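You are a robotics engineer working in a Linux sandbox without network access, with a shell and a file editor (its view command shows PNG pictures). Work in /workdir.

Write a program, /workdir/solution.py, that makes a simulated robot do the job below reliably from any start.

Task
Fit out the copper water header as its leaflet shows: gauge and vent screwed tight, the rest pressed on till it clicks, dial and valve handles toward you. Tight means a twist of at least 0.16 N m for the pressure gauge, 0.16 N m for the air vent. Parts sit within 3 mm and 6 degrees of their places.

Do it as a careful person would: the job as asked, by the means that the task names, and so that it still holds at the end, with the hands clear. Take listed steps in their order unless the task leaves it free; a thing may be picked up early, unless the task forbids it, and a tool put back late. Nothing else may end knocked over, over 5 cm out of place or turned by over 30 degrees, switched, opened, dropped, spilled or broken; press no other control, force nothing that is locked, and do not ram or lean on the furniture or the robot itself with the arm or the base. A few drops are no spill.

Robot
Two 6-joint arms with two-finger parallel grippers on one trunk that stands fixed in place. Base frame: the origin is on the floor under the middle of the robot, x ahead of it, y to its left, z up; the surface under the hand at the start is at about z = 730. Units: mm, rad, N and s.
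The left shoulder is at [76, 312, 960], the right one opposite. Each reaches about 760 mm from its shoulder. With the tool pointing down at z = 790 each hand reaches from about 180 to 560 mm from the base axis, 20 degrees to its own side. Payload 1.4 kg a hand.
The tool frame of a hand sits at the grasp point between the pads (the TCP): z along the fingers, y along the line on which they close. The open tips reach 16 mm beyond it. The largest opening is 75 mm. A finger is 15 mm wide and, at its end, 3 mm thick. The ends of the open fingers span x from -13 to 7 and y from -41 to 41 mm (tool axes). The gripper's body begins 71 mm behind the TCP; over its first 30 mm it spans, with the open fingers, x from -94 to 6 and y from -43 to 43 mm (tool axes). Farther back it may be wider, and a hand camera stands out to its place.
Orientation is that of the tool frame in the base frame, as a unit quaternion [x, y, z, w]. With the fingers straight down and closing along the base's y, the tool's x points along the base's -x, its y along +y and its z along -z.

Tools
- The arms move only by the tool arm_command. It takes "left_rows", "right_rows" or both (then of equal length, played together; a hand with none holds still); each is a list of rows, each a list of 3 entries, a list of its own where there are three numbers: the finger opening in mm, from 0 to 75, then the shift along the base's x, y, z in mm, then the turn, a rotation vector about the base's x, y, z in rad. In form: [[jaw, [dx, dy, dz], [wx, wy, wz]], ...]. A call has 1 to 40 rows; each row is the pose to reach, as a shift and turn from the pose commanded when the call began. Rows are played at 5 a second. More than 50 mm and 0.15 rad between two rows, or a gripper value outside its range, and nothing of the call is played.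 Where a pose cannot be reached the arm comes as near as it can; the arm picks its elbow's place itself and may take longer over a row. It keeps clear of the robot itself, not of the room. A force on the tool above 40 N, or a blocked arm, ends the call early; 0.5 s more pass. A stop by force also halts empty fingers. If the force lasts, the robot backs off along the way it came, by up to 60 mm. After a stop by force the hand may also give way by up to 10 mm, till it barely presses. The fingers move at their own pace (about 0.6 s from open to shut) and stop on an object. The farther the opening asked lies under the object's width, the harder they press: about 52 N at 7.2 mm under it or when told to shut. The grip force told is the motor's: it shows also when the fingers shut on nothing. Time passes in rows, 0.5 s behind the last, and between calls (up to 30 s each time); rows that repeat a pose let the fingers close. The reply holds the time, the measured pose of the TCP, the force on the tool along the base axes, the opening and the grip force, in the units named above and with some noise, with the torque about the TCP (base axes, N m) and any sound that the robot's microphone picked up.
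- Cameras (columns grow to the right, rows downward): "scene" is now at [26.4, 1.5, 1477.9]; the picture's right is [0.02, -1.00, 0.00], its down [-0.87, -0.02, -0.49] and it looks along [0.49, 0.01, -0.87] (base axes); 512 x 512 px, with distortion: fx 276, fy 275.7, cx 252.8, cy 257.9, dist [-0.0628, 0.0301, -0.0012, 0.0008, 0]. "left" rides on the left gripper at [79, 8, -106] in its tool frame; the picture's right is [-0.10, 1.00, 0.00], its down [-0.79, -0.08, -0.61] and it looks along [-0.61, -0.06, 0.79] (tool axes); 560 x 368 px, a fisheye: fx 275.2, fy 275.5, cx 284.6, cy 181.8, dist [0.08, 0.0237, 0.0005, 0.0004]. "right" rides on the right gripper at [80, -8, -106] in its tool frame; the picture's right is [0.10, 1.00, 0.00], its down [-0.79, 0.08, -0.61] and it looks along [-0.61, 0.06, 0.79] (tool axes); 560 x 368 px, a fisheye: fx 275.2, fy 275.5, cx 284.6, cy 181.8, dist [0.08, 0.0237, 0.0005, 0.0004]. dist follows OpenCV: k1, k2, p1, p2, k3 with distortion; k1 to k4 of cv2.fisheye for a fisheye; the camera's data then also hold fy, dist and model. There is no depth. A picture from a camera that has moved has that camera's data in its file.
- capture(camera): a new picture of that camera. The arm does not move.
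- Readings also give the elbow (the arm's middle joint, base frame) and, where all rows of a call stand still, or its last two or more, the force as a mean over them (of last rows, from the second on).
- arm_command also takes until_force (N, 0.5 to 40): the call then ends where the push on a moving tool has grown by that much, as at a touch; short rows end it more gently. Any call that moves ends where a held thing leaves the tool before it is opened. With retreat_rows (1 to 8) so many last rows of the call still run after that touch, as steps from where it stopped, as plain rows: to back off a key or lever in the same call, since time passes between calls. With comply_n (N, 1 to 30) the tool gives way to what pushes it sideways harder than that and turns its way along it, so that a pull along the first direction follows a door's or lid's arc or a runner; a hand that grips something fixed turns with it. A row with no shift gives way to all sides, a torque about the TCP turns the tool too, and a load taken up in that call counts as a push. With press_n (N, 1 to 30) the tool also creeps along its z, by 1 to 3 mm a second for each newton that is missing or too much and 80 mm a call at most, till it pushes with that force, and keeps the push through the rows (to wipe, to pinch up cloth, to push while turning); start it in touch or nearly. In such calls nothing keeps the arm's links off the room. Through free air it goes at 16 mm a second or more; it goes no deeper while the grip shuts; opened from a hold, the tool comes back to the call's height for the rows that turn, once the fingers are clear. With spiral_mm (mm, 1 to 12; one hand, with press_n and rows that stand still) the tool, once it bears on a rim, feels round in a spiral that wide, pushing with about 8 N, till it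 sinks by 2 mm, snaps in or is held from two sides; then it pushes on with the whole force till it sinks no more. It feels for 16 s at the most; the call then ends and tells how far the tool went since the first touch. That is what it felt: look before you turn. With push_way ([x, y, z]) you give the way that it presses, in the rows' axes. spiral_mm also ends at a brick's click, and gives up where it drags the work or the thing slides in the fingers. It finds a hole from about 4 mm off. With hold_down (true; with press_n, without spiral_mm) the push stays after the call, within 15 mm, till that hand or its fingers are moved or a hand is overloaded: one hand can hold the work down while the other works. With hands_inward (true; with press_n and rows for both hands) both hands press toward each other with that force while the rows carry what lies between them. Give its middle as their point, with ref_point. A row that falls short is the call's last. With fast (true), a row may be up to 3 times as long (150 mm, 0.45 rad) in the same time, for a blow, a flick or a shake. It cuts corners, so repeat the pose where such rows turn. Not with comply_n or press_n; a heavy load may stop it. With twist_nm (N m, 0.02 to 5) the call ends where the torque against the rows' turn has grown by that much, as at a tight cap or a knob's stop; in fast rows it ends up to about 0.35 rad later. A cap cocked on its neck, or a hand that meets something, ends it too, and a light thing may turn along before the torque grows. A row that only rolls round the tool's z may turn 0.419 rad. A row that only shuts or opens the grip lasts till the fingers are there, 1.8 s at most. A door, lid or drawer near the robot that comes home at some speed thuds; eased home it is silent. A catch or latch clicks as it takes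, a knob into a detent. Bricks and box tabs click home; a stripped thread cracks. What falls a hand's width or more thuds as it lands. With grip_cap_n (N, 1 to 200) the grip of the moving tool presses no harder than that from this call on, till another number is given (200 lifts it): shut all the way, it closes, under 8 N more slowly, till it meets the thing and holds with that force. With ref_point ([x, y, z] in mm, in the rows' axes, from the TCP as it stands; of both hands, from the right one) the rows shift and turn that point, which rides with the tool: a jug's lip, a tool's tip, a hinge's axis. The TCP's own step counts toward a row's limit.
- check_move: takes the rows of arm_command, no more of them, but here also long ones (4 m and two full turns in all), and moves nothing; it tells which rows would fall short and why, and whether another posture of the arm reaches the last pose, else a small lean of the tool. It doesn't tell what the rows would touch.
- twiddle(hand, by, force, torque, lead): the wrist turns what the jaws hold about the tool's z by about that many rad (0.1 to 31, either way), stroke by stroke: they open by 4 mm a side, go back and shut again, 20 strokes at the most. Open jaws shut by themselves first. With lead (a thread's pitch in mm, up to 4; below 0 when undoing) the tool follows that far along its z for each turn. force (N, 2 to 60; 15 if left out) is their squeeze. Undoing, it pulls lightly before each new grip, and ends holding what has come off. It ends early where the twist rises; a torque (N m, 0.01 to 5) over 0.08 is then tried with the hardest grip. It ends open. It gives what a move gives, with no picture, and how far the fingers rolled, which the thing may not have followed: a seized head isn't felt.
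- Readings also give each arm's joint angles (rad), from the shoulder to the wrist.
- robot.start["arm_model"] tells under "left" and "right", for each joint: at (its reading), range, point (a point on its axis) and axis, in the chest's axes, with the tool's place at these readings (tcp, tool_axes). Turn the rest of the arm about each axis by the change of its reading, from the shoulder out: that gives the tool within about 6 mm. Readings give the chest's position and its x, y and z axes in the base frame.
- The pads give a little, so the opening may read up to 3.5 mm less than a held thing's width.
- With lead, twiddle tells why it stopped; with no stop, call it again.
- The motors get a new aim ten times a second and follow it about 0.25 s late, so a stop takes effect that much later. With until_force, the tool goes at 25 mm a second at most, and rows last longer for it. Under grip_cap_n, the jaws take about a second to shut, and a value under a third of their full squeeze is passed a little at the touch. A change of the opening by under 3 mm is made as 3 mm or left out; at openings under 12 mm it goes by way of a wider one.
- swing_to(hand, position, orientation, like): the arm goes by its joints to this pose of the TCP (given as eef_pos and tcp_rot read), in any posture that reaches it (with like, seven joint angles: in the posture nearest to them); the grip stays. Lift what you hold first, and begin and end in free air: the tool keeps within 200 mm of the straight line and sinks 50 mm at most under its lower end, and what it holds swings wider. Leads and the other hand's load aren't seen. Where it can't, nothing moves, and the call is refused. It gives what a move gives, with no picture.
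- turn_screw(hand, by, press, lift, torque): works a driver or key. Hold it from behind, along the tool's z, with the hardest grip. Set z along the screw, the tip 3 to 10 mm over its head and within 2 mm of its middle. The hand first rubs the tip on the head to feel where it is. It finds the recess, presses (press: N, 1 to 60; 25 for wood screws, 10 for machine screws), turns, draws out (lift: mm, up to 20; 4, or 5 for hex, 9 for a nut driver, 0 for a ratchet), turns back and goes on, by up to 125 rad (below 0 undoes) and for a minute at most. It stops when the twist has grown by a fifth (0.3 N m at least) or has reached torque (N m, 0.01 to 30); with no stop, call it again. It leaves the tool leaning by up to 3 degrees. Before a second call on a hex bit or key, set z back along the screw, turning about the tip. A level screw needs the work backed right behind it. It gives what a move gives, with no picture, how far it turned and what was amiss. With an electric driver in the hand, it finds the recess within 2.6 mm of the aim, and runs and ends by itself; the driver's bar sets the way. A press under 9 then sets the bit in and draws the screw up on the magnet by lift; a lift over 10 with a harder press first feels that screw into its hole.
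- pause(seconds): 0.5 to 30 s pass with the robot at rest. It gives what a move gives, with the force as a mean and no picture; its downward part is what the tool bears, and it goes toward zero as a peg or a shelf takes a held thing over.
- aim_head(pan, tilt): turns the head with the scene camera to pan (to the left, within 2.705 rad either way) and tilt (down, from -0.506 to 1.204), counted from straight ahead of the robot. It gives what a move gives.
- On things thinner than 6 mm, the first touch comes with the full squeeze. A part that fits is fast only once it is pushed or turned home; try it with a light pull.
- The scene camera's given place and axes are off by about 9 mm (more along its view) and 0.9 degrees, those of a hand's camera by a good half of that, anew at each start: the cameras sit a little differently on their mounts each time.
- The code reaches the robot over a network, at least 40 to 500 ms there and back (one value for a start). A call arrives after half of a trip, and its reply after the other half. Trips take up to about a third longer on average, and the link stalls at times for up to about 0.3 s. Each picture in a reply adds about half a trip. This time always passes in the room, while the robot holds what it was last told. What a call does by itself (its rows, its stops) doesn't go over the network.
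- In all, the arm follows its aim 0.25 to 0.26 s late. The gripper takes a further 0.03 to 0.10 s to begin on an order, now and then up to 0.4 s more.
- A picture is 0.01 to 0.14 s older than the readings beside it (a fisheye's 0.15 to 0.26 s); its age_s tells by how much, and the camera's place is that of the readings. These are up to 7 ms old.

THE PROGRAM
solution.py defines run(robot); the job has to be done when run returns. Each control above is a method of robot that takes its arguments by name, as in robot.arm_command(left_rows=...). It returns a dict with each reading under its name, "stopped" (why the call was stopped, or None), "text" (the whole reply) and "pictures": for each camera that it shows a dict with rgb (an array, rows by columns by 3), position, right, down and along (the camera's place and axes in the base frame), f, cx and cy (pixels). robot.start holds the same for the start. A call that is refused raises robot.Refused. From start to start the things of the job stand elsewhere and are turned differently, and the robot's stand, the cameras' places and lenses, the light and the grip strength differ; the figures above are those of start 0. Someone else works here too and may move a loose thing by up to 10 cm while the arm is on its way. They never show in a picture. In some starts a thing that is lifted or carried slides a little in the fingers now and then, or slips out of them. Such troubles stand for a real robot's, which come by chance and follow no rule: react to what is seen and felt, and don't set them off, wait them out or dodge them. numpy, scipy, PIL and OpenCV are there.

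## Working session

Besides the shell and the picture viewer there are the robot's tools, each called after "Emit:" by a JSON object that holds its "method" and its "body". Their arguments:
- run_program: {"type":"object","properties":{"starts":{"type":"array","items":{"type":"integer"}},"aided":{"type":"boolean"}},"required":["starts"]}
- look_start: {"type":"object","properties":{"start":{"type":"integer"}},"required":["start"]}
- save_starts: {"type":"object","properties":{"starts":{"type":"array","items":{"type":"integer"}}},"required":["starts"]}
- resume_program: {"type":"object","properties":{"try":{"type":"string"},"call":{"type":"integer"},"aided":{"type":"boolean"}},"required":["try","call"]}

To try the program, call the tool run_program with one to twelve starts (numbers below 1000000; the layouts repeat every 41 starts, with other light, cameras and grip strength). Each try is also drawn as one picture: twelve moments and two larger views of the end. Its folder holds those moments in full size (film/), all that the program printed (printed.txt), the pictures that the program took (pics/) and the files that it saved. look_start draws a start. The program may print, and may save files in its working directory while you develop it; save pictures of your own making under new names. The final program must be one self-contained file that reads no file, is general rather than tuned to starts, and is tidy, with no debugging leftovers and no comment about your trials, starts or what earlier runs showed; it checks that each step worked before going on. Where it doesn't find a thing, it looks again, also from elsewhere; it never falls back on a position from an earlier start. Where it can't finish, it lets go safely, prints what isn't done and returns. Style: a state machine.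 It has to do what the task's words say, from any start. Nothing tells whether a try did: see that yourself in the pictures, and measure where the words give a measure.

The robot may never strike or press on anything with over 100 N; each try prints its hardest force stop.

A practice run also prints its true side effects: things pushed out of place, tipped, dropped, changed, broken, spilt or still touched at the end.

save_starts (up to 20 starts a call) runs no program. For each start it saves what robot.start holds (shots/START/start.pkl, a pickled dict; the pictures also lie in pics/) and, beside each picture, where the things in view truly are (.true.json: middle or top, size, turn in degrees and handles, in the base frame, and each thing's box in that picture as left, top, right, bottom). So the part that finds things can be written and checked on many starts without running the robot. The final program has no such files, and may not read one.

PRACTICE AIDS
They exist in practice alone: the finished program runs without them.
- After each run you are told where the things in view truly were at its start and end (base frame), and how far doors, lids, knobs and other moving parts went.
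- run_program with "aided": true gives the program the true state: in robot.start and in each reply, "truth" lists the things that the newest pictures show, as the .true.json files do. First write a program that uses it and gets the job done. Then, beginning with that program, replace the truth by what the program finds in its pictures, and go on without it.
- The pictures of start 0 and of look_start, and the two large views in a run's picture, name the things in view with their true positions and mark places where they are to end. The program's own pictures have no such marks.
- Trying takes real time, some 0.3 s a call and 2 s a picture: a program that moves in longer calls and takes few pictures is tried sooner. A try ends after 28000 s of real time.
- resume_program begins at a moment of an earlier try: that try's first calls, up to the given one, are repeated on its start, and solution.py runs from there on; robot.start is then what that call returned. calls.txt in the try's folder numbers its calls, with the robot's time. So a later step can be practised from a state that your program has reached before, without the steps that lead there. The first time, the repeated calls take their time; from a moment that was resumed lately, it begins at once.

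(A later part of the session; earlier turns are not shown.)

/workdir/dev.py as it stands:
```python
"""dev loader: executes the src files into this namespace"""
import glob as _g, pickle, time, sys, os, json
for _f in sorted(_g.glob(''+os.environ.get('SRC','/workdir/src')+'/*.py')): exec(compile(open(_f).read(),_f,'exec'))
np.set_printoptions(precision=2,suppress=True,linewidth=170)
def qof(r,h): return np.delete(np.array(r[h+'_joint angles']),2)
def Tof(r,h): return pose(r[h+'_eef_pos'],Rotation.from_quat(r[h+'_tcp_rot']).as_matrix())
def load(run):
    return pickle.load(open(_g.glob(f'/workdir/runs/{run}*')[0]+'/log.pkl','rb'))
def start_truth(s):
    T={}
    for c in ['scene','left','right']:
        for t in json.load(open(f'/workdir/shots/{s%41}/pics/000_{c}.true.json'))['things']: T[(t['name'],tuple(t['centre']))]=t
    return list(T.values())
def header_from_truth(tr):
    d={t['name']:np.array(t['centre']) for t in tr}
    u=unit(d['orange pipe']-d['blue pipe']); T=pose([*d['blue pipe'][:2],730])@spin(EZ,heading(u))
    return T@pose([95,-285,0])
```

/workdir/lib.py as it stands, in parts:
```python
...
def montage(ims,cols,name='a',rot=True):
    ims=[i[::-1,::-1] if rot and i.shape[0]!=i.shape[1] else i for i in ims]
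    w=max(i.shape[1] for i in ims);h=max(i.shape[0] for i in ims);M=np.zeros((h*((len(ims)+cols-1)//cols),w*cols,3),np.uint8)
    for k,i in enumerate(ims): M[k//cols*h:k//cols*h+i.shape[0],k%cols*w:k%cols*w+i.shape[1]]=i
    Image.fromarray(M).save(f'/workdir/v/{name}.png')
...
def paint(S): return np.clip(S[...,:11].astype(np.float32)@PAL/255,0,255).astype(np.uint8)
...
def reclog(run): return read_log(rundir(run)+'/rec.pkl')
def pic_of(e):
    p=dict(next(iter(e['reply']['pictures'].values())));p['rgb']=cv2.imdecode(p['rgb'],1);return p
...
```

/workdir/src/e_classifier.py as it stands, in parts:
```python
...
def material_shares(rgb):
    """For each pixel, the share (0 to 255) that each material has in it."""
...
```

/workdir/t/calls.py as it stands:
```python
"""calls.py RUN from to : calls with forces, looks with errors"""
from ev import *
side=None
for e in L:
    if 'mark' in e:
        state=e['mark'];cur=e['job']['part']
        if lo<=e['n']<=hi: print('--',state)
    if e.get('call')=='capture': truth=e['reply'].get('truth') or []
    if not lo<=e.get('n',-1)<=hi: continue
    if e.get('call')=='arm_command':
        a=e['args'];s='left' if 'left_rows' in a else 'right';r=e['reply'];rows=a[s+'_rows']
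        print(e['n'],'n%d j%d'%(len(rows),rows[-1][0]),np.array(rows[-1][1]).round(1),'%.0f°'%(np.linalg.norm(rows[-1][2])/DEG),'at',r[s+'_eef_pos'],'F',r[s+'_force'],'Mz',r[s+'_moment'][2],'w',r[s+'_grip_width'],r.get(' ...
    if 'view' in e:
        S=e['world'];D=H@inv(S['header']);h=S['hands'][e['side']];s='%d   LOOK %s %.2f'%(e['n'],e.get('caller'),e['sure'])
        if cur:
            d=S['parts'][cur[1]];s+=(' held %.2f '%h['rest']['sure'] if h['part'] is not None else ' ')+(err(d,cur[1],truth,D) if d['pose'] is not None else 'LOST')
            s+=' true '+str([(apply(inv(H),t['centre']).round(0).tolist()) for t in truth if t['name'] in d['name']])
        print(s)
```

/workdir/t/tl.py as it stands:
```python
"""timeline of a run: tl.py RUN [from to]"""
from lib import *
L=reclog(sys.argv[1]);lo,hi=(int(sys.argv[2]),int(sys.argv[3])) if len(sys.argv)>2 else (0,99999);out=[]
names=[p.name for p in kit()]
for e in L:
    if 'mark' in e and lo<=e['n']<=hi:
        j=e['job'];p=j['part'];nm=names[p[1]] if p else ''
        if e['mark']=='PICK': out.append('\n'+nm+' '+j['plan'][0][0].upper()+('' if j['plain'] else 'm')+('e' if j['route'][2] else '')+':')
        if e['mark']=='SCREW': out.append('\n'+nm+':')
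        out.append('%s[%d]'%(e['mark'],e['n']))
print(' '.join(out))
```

View /workdir/v/a.png

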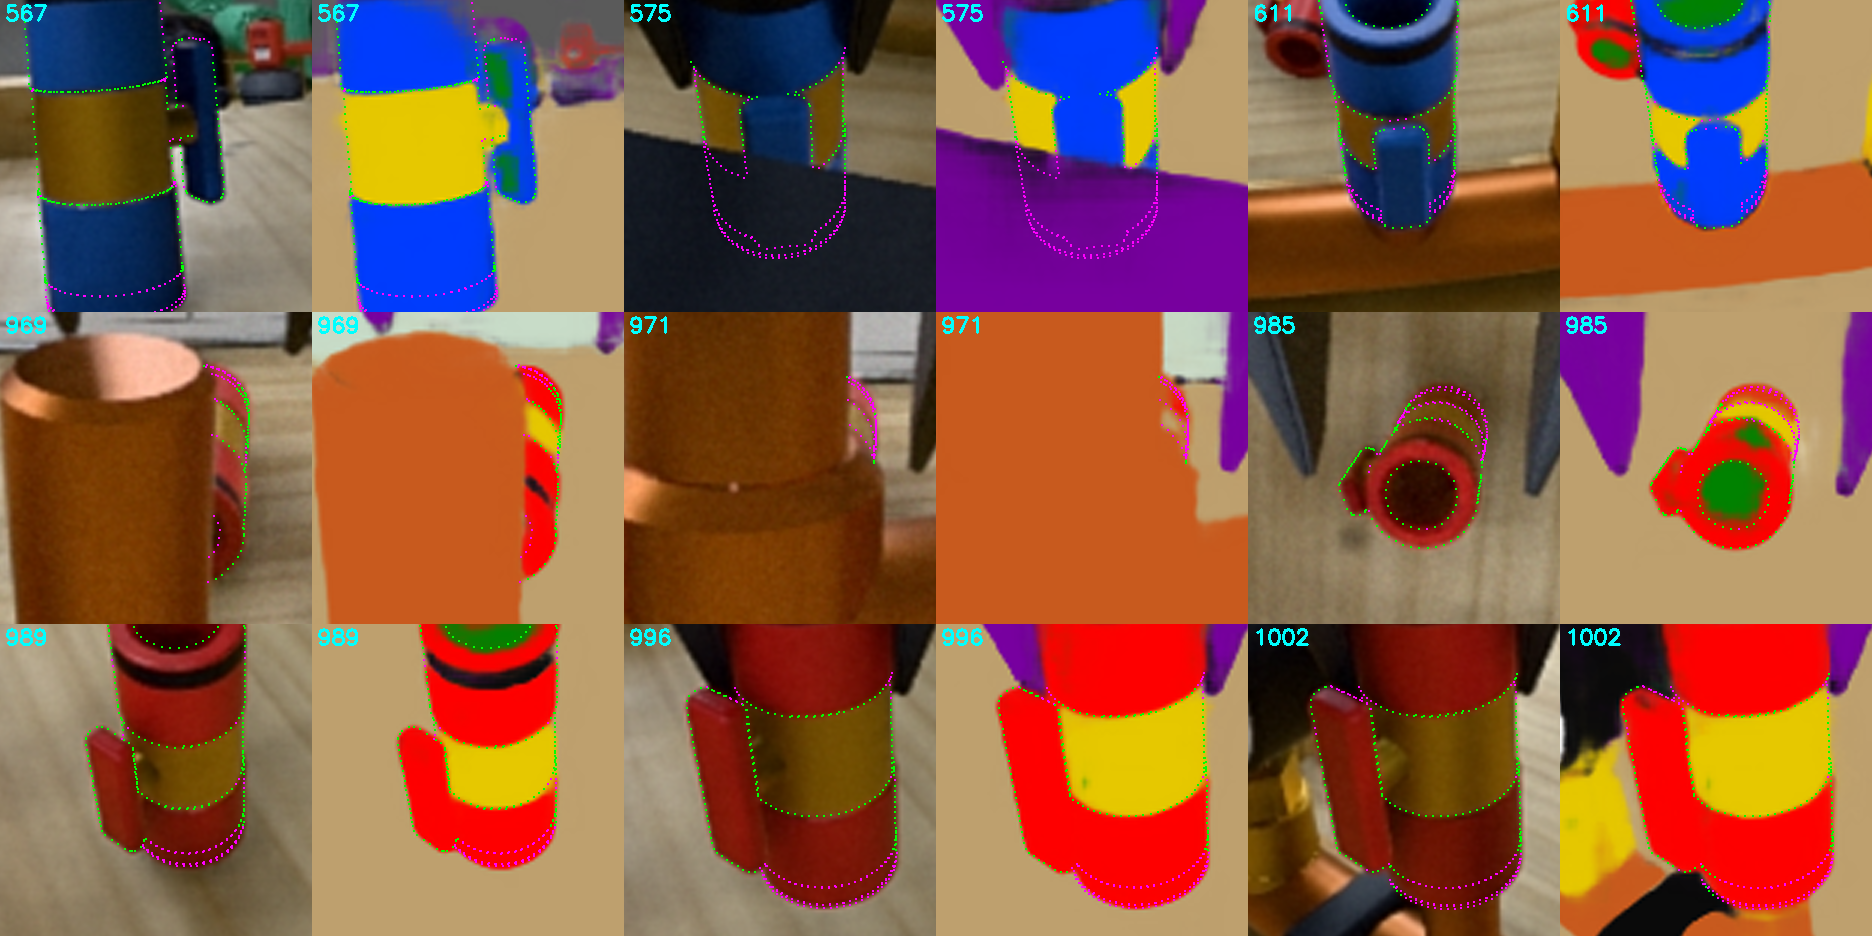

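```bash
cd /workdir && ./py t/tl.py 039_start45 | tail -14; ./py t/calls.py 039_start45 935 1075 | cut -c1-190
```

```text
orange valve R: PICK[630] CARRY[642] SET_ON[644] PRESS[655] CHECK[665] CHOOSE[667] 
white valve Lm: PICK[667] RECOVER[674] CHOOSE[675] SEEK[675] CHOOSE[681] 
white valve L: PICK[681] CARRY[691] PUT_DOWN[693] CHOOSE[700] 
white valve L: PICK[700] CARRY[710] SET_ON[712] PRESS[722] CHECK[735] CHOOSE[737] 
blue valve L: PICK[737] CARRY[747] PUT_DOWN[749] CHOOSE[756] 
blue valve L: PICK[756] CARRY[765] SET_ON[767] PRESS[777] CHECK[789] CHOOSE[791] SEEK[791] CHOOSE[795] SEEK[795] CHOOSE[799] SEEK[799] CHOOSE[803] SEEK[803] CHOOSE[807] 
red valve L: PICK[807] RECOVER[811] CHOOSE[812] SEEK[812] CHOOSE[816] 
red valve L: PICK[816] CARRY[827] PUT_DOWN[829] CHOOSE[838] 
red valve L: PICK[838] CARRY[847] SET_ON[849] PRESS[862] CHECK[874] CHOOSE[876] SEEK[876] CHOOSE[880] 
orange pipe L: PICK[880] CARRY[889] SET_ON[891] PRESS[927] CHECK[937] CHOOSE[937] 
white pipe L: PICK[937] RECOVER[941] CHOOSE[942] SEEK[942] CHOOSE[946] 
white pipe L: PICK[946] CARRY[954] SET_ON[956] PRESS[1022] CHECK[1032] CHOOSE[1032] SEEK[1032] CHOOSE[1036] PUSH_HOME[1036] RECOVER[1040] CHOOSE[1041] SEEK[1041] CHOOSE[1065] SEEK[1065] CHOOSE[1092] SEEK[1092] CHOOSE[1119] 
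blue pipe L: PICK[1119] CARRY[1129] SET_ON[1131] PRESS[1148] CHECK[1158] CHOOSE[1158] 
red pipe L: PICK[1158] CARRY[1166] SET_ON[1168] PRESS[1182] CHECK[1190] CHOOSE[1190] INSPECT[1190] FINISH[1194] END[1196]
935 n2 j28 [0. 0. 0.] 0° at [556.7, -45.1, 907.3] F [2.0, -2.3, 0.1] Mz 0.02 w 28.8  
936 n5 j28 [-15.4  10.5  40.9] 0° at [542.1, -35.6, 948.9] F [2.3, -1.5, -0.2] Mz 0.0 w 28.8  
937   LOOK let_go 0.66 [ 1.68 -0.84 -0.1 ] tilt 0.6/1.0 foot 102 true [[-2.0, -74.0, 147.0]]
-- CHECK
-- CHOOSE
-- PICK
938 n17 j28 [-51.6 352.3 -99.2] 30° at [489.6, 317.2, 850.8] F [0.3, -0.5, 1.2] Mz 0.06 w 28.8  
939   LOOK follow 0.75 [-0.92  0.16 -0.27] tilt 0.4/0.0 foot 6 true [[-45.0, 285.0, 51.0]]
940 n4 j28 [ 11.2  -1.8 -29. ] 0° at [499.1, 314.4, 820.2] F [-1.0, 0.4, 1.3] Mz 0.0 w 28.8  
941   LOOK follow 0.65 LOST true [[-45.0, 285.0, 51.0]]
-- RECOVER
942 n2 j28 [-1.7 -1.  -1.6] 0° at [497.9, 313.5, 818.1] F [0.7, 0.6, 0.3] Mz -0.02 w 28.8  
-- CHOOSE
-- SEEK
943 n8 j75 [-21.6 -13.5  99.5] 35° at [478.6, 301.8, 919.9] F [-1.7, 0.8, -1.3] Mz -0.03 w 75.0  
944   LOOK look_at 0.90 LOST true [[-45.0, 285.0, 51.0]]
945 n17 j75 [ 40.7  51.  -12.3] 97° at [518.5, 350.9, 908.1] F [2.4, -0.2, 1.2] Mz -0.01 w 75.0  
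946   LOOK look_at 0.70 LOST true [[-45.0, 285.0, 51.0]]
-- CHOOSE
-- PICK
947 n18 j28 [-24.6 -35.8 -41.4] 100° at [493.2, 314.8, 865.2] F [0.7, -1.2, -0.3] Mz 0.04 w 28.2  
948   LOOK follow 0.85 [-0.35  0.23 -0.04] tilt 1.1/0.0 foot 6 true [[-45.0, 285.0, 51.0]]
949 n4 j28 [ 10.7   2.2 -26.3] 1° at [504.5, 317.4, 839.8] F [-1.9, -0.8, 0.3] Mz 0.0 w 28.2  
950   LOOK follow 0.75 [-0.3   0.24 -0.24] tilt 0.9/0.0 foot 6 true [[-45.0, 285.0, 51.0]]
951 n3 j28 [  4.9  -0.9 -15.8] 0° at [508.4, 315.8, 823.5] F [-2.3, 0.0, -0.3] Mz 0.0 w 28.2  
952 n2 j0 [ 0. -0.  0.] 0° at [508.9, 315.9, 823.4] F [0.9, 0.9, 0.1] Mz -0.03 w 14.8  
953 n7 j0 [-0.2  0.1 44.8] 0° at [507.1, 317.3, 865.8] F [-0.2, -0.8, -0.8] Mz -0.01 w 14.8  
954   LOOK pick 0.92 held 0.48 [-0.37  0.97  0.16] tilt 1.3/1.0 foot 48 true [[-47.0, 285.0, 93.0]]
-- CARRY
955 n24 j0 [  48.4 -311.2  100.3] 32° at [557.7, 5.9, 968.2] F [-4.0, 1.7, -1.6] Mz 0.01 w 14.8  
956   LOOK carry 0.81 held 0.40 [ 0.4   0.01 -0.6 ] tilt 0.6/1.0 foot 149 true [[2.0, -26.0, 194.0]]
-- SET_ON
957 n4 j0 [ -2.2   0.5 -20.4] 1° at [554.7, 7.4, 945.2] F [-0.9, 0.4, -0.1] Mz -0.03 w 14.8  
958 n2 j0 [ 0.6 -1.1  2.6] 0° at [556.1, 5.9, 949.6] F [-1.8, 0.5, -0.7] Mz -0.02 w 14.8  
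959 n2 j0 [-0.9  0.3 -1.8] 0° at [555.9, 5.2, 949.4] F [-3.0, 0.6, -0.5] Mz -0.06 w 14.8  
960 n2 j0 [-0.7  1.  -1.6] 0° at [554.3, 6.6, 946.6] F [5.1, -1.7, 1.3] Mz 0.02 w 14.8  
961 n2 j0 [ 0.8 -0.4  1.2] 0° at [554.1, 5.7, 946.8] F [3.0, -2.1, 0.7] Mz 0.04 w 14.8  
962   LOOK bring 0.85 held 0.39 [-0.49  0.11 -0.48] tilt 1.1/0.0 foot 127 true [[-1.0, -24.0, 172.0]]
963 n2 j0 [ 0.8 -0.7  1.4] 1° at [555.0, 6.0, 947.6] F [3.9, -1.7, 0.0] Mz 0.02 w 14.8  
964   LOOK bring 0.85 held 0.46 [-0.09  0.44 -0.49] tilt 0.3/1.0 foot 128 true [[0.0, -25.0, 173.0]]
965 n2 j0 [ 0.  -0.  -3.5] 0° at [555.6, 6.1, 946.1] F [1.9, -1.0, 1.2] Mz 0.02 w 14.8  
966 n2 j0 [-0.5 -0.1 -3.5] 0° at [554.9, 5.9, 942.3] F [2.4, -1.5, 1.6] Mz -0.03 w 14.8  
967 n2 j0 [-0.   0.1 -3.5] 0° at [555.1, 5.7, 941.6] F [3.7, -1.2, 2.9] Mz -0.01 w 14.8  
968 n2 j0 [-0.2  0.3 -3.5] 0° at [555.0, 5.9, 940.6] F [0.6, -0.3, 4.9] Mz -0.01 w 14.8  
969 n2 j0 [-0.2  0.2 -3.5] 0° at [554.8, 4.8, 939.8] F [-4.7, 2.9, 5.9] Mz -0.01 w 14.8  
970 n2 j0 [-0.1  1.1 -3.5] 0° at [556.4, 5.7, 939.3] F [-1.2, 1.4, 9.5] Mz 0.03 w 14.8  
971 n3 j0 [ 2.5 -1.  12.1] 2° at [556.6, 5.6, 941.6] F [1.8, -1.4, 0.8] Mz -0.02 w 14.8  
972 n4 j0 [-0.   0.1  8. ] 0° at [557.0, 5.2, 948.9] F [-7.4, 3.6, -2.5] Mz -0.01 w 14.8  
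973   LOOK set_on 0.83 held 0.43 [ 0.68  0.35 -1.01] tilt 1.9/2.0 foot 130 true [[2.0, -27.0, 175.0]]
974 n2 j0 [ 0.3 -0.4 -0.9] 2° at [558.3, 4.6, 949.2] F [-4.6, 3.2, -1.5] Mz -0.01 w 14.8  
975 n2 j0 [-1.2  0.2 -1.2] 0° at [556.4, 5.0, 948.7] F [-4.3, 1.8, -0.9] Mz -0.01 w 14.8  
976   LOOK bring 0.81 held 0.40 [-0.26  0.12 -0.89] tilt 0.5/0.0 foot 129 true [[1.0, -26.0, 175.0]]
977 n2 j0 [ 0.6 -0.2 -1.1] 1° at [556.4, 4.8, 944.3] F [3.4, -1.7, 1.1] Mz -0.03 w 14.8  
978 n2 j0 [0.5 0.  3.4] 0° at [557.0, 4.8, 947.6] F [3.0, -1.6, 0.2] Mz 0.01 w 14.8  
979   LOOK bring 0.83 held 0.38 [-0.29  0.37 -0.38] tilt 0.1/1.0 foot 127 true [[2.0, -26.0, 173.0]]
980 n2 j0 [ 0.  -0.  -3.5] 0° at [556.4, 5.0, 944.2] F [3.7, -2.0, 1.1] Mz 0.0 w 14.8  
981 n2 j0 [ 0.4 -0.  -3.5] 0° at [557.1, 5.0, 940.8] F [-2.6, 2.0, -1.6] Mz 0.03 w 14.8  
982 n2 j0 [-0.2 -0.  -3.5] 0° at [556.6, 4.9, 937.6] F [4.0, -3.5, 0.1] Mz 0.01 w 14.8  
983 n2 j0 [ 0.2  0.1 -3.5] 0° at [557.2, 5.8, 934.9] F [-1.1, -0.3, -0.5] Mz 0.02 w 14.8  
984 n2 j0 [-0.3 -0.5 -3.5] 0° at [557.0, 5.4, 931.6] F [-3.8, 2.4, -0.8] Mz 0.02 w 14.8  
985 n2 j0 [-0.1 -0.2 -3.5] 0° at [556.3, 4.7, 928.3] F [1.7, -1.1, -0.3] Mz -0.05 w 14.8  
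986 n2 j0 [ 0.4  0.4 -3.5] 0° at [556.3, 4.3, 925.2] F [2.1, -0.5, 1.1] Mz 0.04 w 14.8  
987 n2 j0 [ 0.4  0.7 -3.5] 0° at [557.2, 5.8, 922.8] F [-2.9, 1.2, 1.0] Mz 0.01 w 14.8  
988 n2 j0 [-0.3 -0.5 -3.5] 0° at [557.1, 5.5, 921.9] F [-2.3, 0.8, 6.3] Mz -0.01 w 14.8  
989 n2 j0 [-0.2 -0.3 -3.5] 0° at [556.4, 4.9, 920.5] F [-6.5, 3.6, 7.0] Mz -0.05 w 14.8  
990 n2 j0 [-0.9  0.6  7.8] 0° at [555.9, 4.9, 922.3] F [1.4, 0.0, 4.3] Mz -0.05 w 14.8  
991 n8 j0 [-0.   0.2 26.1] 0° at [556.9, 5.0, 949.0] F [4.7, -3.2, 1.9] Mz 0.03 w 14.8  
992   LOOK set_on 0.82 held 0.40 [ 0.08 -0.02  0.22] tilt 0.6/1.0 foot 129 true [[2.0, -26.0, 174.0]]
993 n2 j0 [-3.5  2.  -1.2] 1° at [553.2, 7.8, 944.3] F [3.6, -2.0, 1.8] Mz -0.03 w 14.8  
994 n2 j0 [ 0.2 -0.8  3.5] 0° at [553.3, 7.4, 947.7] F [-0.8, 0.0, -1.0] Mz -0.01 w 14.8  
995   LOOK bring 0.85 held 0.33 [-0.39  0.05 -0.62] tilt 0.4/1.0 foot 128 true [[-2.0, -23.0, 173.0]]
996 n2 j0 [ 0.4 -0.7  0.6] 0° at [553.9, 6.4, 949.7] F [2.6, -0.4, 0.2] Mz 0.0 w 14.8  
997   LOOK bring 0.84 held 0.29 [-0.05 -0.28 -0.03] tilt 0.3/1.0 foot 130 true [[-1.0, -23.0, 175.0]]
998 n2 j0 [ 0.   0.  -3.5] 0° at [554.6, 7.2, 946.4] F [0.2, -0.9, 0.4] Mz 0.01 w 14.8  
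999 n2 j0 [-0.5 -0.5 -3.5] 0° at [553.6, 6.8, 943.7] F [3.1, -1.9, 3.8] Mz -0.04 w 14.8  
1000 n2 j0 [ 0.3 -0.  -3.5] 0° at [553.9, 6.8, 943.0] F [1.5, -0.3, 7.1] Mz -0.06 w 14.8  
1001 n2 j0 [0.5 0.6 5.2] 0° at [554.0, 6.9, 944.8] F [-2.0, 0.9, -1.1] Mz 0.02 w 14.8  
1002 n3 j0 [-0.   0.   5.5] 0° at [554.8, 6.2, 951.6] F [-3.2, 1.9, -0.6] Mz -0.02 w 14.8  
1003   LOOK set_on 0.82 held 0.43 [ 0.27 -0.25  0.11] tilt 0.6/1.0 foot 132 true [[0.0, -24.0, 177.0]]
1004 n2 j0 [ 1.4  0.9 -4.1] 1° at [555.2, 8.1, 946.2] F [6.5, -4.1, 1.6] Mz -0.02 w 14.8  
1005 n2 j0 [ 1.  -0.9  1.4] 0° at [557.8, 7.2, 948.7] F [-8.4, 3.2, -2.5] Mz 0.01 w 14.8  
1006 n2 j0 [-1.6  0.2 -1. ] 0° at [554.5, 7.5, 945.8] F [4.8, -2.3, -0.4] Mz 0.01 w 14.8  
1007 n2 j0 [ 1.7 -0.   1.9] 1° at [556.7, 7.1, 950.0] F [-2.8, 1.7, -0.7] Mz -0.01 w 14.8  
1008 n2 j0 [-0.5  0.4 -2.3] 0° at [556.2, 7.3, 946.8] F [-2.0, 2.4, -0.9] Mz 0.02 w 14.8  
1009   LOOK bring 0.84 held 0.32 [ 0.26  0.83 -0.91] tilt 0.8/1.0 foot 128 true [[0.0, -24.0, 173.0]]
1010 n2 j0 [0.5 0.3 0.9] 1° at [556.2, 8.7, 945.7] F [3.3, -2.4, 0.1] Mz 0.03 w 14.8  
1011 n2 j0 [ 0.3 -1.1  2.1] 0° at [556.4, 7.5, 948.0] F [0.0, 0.7, -1.5] Mz 0.02 w 14.8  
1012   LOOK bring 0.83 held 0.31 [-0.17  0.56  0.19] tilt 0.2/1.0 foot 128 true [[1.0, -24.0, 173.0]]
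1013 n2 j0 [-0.  -0.  -3.5] 0° at [556.4, 8.1, 945.9] F [2.3, -1.1, 0.3] Mz 0.03 w 14.8  
1014 n2 j0 [-0.1 -0.5 -3.5] 0° at [556.8, 7.6, 944.4] F [0.7, 0.0, 0.3] Mz 0.02 w 14.8  
1015 n2 j0 [-0.5 -0.1 -3.5] 0° at [556.6, 6.2, 941.8] F [2.5, -2.2, 2.7] Mz 0.0 w 14.8  
1016 n2 j0 [-0.5  1.1 -3.5] 0° at [556.0, 7.0, 937.5] F [0.2, 0.3, 0.7] Mz 0.0 w 14.8  
1017 n2 j0 [-0.   0.4 -3.5] 0° at [557.0, 7.3, 932.3] F [6.3, -3.9, 0.5] Mz 0.03 w 14.8  
1018 n2 j0 [-0.9  0.1 -3.5] 0° at [556.7, 7.4, 928.3] F [4.0, -2.5, 0.1] Mz 0.02 w 14.8  
1019 n2 j0 [-0.7  0.1 -3.5] 0° at [555.7, 6.1, 925.0] F [2.6, -0.9, 2.1] Mz -0.03 w 14.8  
1020 n2 j0 [ 0.1  1.1 -3.5] 0° at [556.2, 6.2, 923.4] F [-2.9, 1.0, -1.2] Mz -0.01 w 14.8  
1021 n2 j0 [-0.3  1.  -3.5] 0° at [556.2, 7.2, 922.2] F [1.4, -1.2, 6.3] Mz 0.03 w 14.8  
1022 n2 j0 [-0.3  0.2 -3.5] 0° at [555.8, 7.3, 921.2] F [1.9, -1.6, 9.4] Mz 0.03 w 14.8  
-- PRESS
1023 n5 j0 [-28.   14.6 -22. ] 9° at [552.8, 8.0, 917.8] F [-1.7, 1.3, 10.6] Mz -0.05 w 14.8  
1024 n2 j0 [-4.1  2.5 -6.7] 1° at [552.4, 9.1, 916.4] F [-2.3, 0.0, 15.8] Mz 0.03 w 14.8  
1025 n3 j0 [-13.5   8.1 -11.2] 4° at [550.3, 10.7, 912.9] F [-0.3, -0.8, 19.6] Mz 0.05 w 14.8  
1026 n3 j0 [-10.8   6.5 -10.3] 3° at [548.8, 11.0, 908.8] F [1.8, -0.3, 23.4] Mz 0.03 w 14.8  
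1027 n5 j0 [ 28.7 -17.3  21.3] 9° at [552.2, 8.8, 916.5] F [-0.3, 0.1, 17.8] Mz 0.01 w 14.8  
1028 n5 j0 [ 22.7 -13.7  29.8] 7° at [555.0, 7.2, 921.8] F [-5.0, 2.1, -0.8] Mz 0.01 w 14.8  
1029 n2 j0 [ 7.4 -4.5  7.9] 2° at [555.4, 5.7, 923.0] F [-3.3, 2.5, -0.5] Mz 0.01 w 14.8  
1030 n2 j28 [-0. -0.  0.] 0° at [555.9, 6.1, 923.5] F [-1.0, 0.8, -0.1] Mz -0.01 w 28.8  
1031 n5 j28 [-12.4   8.7  42.3] 0° at [544.6, 14.4, 965.7] F [-0.3, 0.4, 0.3] Mz 0.01 w 28.8  
1032   LOOK let_go 0.50 [-0.05 -0.25  0.21] tilt 0.9/0.0 foot 103 true [[0.0, -25.0, 148.0]]
-- CHECK
-- CHOOSE
-- SEEK
1033 n11 j75 [-15.9 286.7 -46.9] 47° at [526.7, 299.3, 923.2] F [-3.9, -0.1, -0.8] Mz 0.0 w 75.0  
1034   LOOK look_at 0.92 LOST true [[5.0, 285.0, 51.0]]
1035 n17 j75 [11.1 46.5 -5.7] 94° at [540.5, 347.7, 912.4] F [2.7, -0.4, 0.9] Mz -0.01 w 75.0  
1036   LOOK look_at 0.76 LOST true [[5.0, 285.0, 51.0]]
-- CHOOSE
-- PUSH_HOME
1037 n23 j75 [-418.3  236.7   99.2] 149° at [121.7, 584.5, 1011.5] F [1.2, 2.8, 1.2] Mz 0.0 w 75.0  
1038 n8 j75 [-81.6 -40.    7.2] 39° at [40.2, 545.7, 1020.4] F [0.7, 1.6, 0.8] Mz -0.03 w 75.0  
1039 n38 j0 [510.9 548.4 -43.5] 125° at [551.0, 8.9, 974.4] F [1.4, 0.1, 0.2] Mz 0.04 w 0.0  
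1040   LOOK follow 0.45 LOST true [[0.0, -25.0, 148.0]]
-- RECOVER
1041 n2 j0 [-0.1  5.3 -0.8] 0° at [552.2, 13.8, 975.2] F [-5.6, -4.1, -1.9] Mz 0.01 w 0.0  
-- CHOOSE
-- SEEK
1042 n8 j75 [-65.  -40.1 -77.3] 12° at [487.4, -29.2, 897.9] F [3.3, 2.8, -0.7] Mz 0.01 w 75.0  
1043   LOOK look_at 0.77 LOST true [[0.0, -25.0, 148.0]]
1044 n34 j75 [-446.8 -515.2  120.9] 125° at [41.9, -542.5, 1018.8] F [0.9, -0.8, 0.7] Mz 0.01 w 75.0  
1045 n34 j75 [ 454.5 -521.8 -108.9] 126° at [490.9, 20.5, 908.5] F [-3.7, 2.2, 0.3] Mz 0.0 w 75.0  
1046   LOOK look_at 0.81 LOST true [[0.0, -25.0, 148.0]]
1047 n5 j75 [ 10.4 103.3   1.4] 12° at [504.0, 126.8, 909.2] F [3.9, -0.5, 0.4] Mz 0.02 w 75.0  
1048   LOOK look_at 0.77 LOST true [[0.0, -25.0, 148.0]]
1049 n7 j75 [-138.3   26.4  -10.6] 20° at [366.4, 152.2, 901.9] F [-0.6, 0.8, -0.7] Mz -0.02 w 75.0  
1050   LOOK look_at 0.92 LOST true [[0.0, -25.0, 148.0]]
1051 n10 j75 [ 45. 135.  19.] 47° at [413.0, 287.7, 921.0] F [-2.8, 0.3, -0.6] Mz -0.01 w 75.0  
1052   LOOK look_at 0.88 LOST true [[0.0, -25.0, 148.0]]
1053 n8 j75 [169.   21.9 -11.1] 29° at [578.5, 309.7, 909.6] F [-4.3, -0.6, -1.6] Mz 0.02 w 75.0  
1054   LOOK look_at 0.89 LOST true [[0.0, -25.0, 148.0]]
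1055 n15 j75 [  33.7 -147.5   -0.6] 84° at [612.2, 160.4, 910.1] F [-4.0, 1.2, 0.1] Mz -0.03 w 75.0  
1056   LOOK look_at 0.73 LOST true [[0.0, -25.0, 148.0]]
1057 n15 j75 [-279.1 -200.   -22.6] 80° at [333.1, -37.5, 882.9] F [1.9, -1.1, -0.3] Mz 0.01 w 75.0  
1058   LOOK look_at 0.88 LOST true [[0.0, -25.0, 148.0]]
1059 n33 j75 [-292.5  581.9  135.9] 121° at [39.8, 544.6, 1020.0] F [0.2, 1.5, 2.1] Mz 0.03 w 75.0  
1060 n22 j75 [ 377.3  312.9 -107.5] 123° at [417.9, -229.4, 911.9] F [1.7, 0.4, -0.1] Mz -0.05 w 75.0  
1061   LOOK look_at 0.89 LOST true [[0.0, -25.0, 148.0]]
1062 n8 j75 [174.9 -29.6  -7.8] 36° at [594.7, -260.1, 904.2] F [-5.0, -1.2, -0.5] Mz -0.01 w 75.0  
1063   LOOK look_at 0.79 LOST true [[0.0, -25.0, 148.0]]
1064 n8 j75 [ 26.1 130.1  -9.8] 37° at [618.3, -133.0, 893.5] F [2.5, 0.7, 0.9] Mz 0.0 w 75.0  
1065   LOOK look_at 0.83 LOST true [[0.0, -25.0, 148.0]]
-- CHOOSE
-- SEEK
1066 n26 j75 [-454.4 -470.9  121. ] 147° at [164.7, -602.6, 1014.6] F [1.2, -4.6, 2.2] Mz -0.05 w 75.0  
1067 n9 j75 [-123.3   59.5    4.4] 40° at [41.7, -543.9, 1018.4] F [0.1, -1.6, 0.9] Mz 0.04 w 75.0  
1068 n34 j75 [ 454.9 -520.6 -108.5] 126° at [496.3, 24.3, 914.0] F [3.6, -2.4, 0.1] Mz 0.0 w 75.0  
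1069   LOOK look_at 0.79 LOST true [[0.0, -25.0, 148.0]]
1070 n34 j75 [-455.7  520.1  104.8] 126° at [41.3, 544.0, 1019.5] F [-0.2, 1.4, 1.0] Mz -0.01 w 75.0  
1071 n34 j75 [ 444.7  516.8 -120.2] 125° at [484.8, -26.6, 900.5] F [-1.5, -0.9, 1.2] Mz -0.01 w 75.0  
1072   LOOK look_at 0.78 LOST true [[0.0, -25.0, 148.0]]
1073 n34 j75 [-444.2 -517.8  118.3] 125° at [40.7, -543.6, 1017.8] F [0.4, -2.0, 0.8] Mz -0.02 w 75.0  
1074 n28 j75 [ 439.3 -402.7 -123.2] 139° at [480.1, 138.3, 897.8] F [-0.7, 0.2, 0.2] Mz 0.02 w 75.0  
1075   LOOK look_at 0.92 LOST true [[0.0, -25.0, 148.0]]
```

```bash
cd /workdir && cat > t/pp.py <<'E'
"""pp.py RUN cols scale n... : raw and painted pictures side by side"""
from lib import *
L=reclog(sys.argv[1]);cols,sc=int(sys.argv[2]),float(sys.argv[3]);ns=list(map(int,sys.argv[4:]));ims=[]
for e in L:
    if e.get('call')=='capture' and e['n'] in ns:
        rgb=pic_of(e)['rgb']
        for im in (rgb,paint(material_shares(rgb))):
            im=np.ascontiguousarray(cv2.resize(im,None,fx=sc,fy=sc,interpolation=cv2.INTER_AREA)[::-1,::-1]);cv2.putText(im,str(e['n']),(5,20),0,.7,(0,255,255),2);ims.append(im)
montage(ims,cols,'a',False)
E
./py t/pp.py 039_start45 4 0.85 941 962 1032 1040 1043 1046 674 811
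```

```text
(no output)
```

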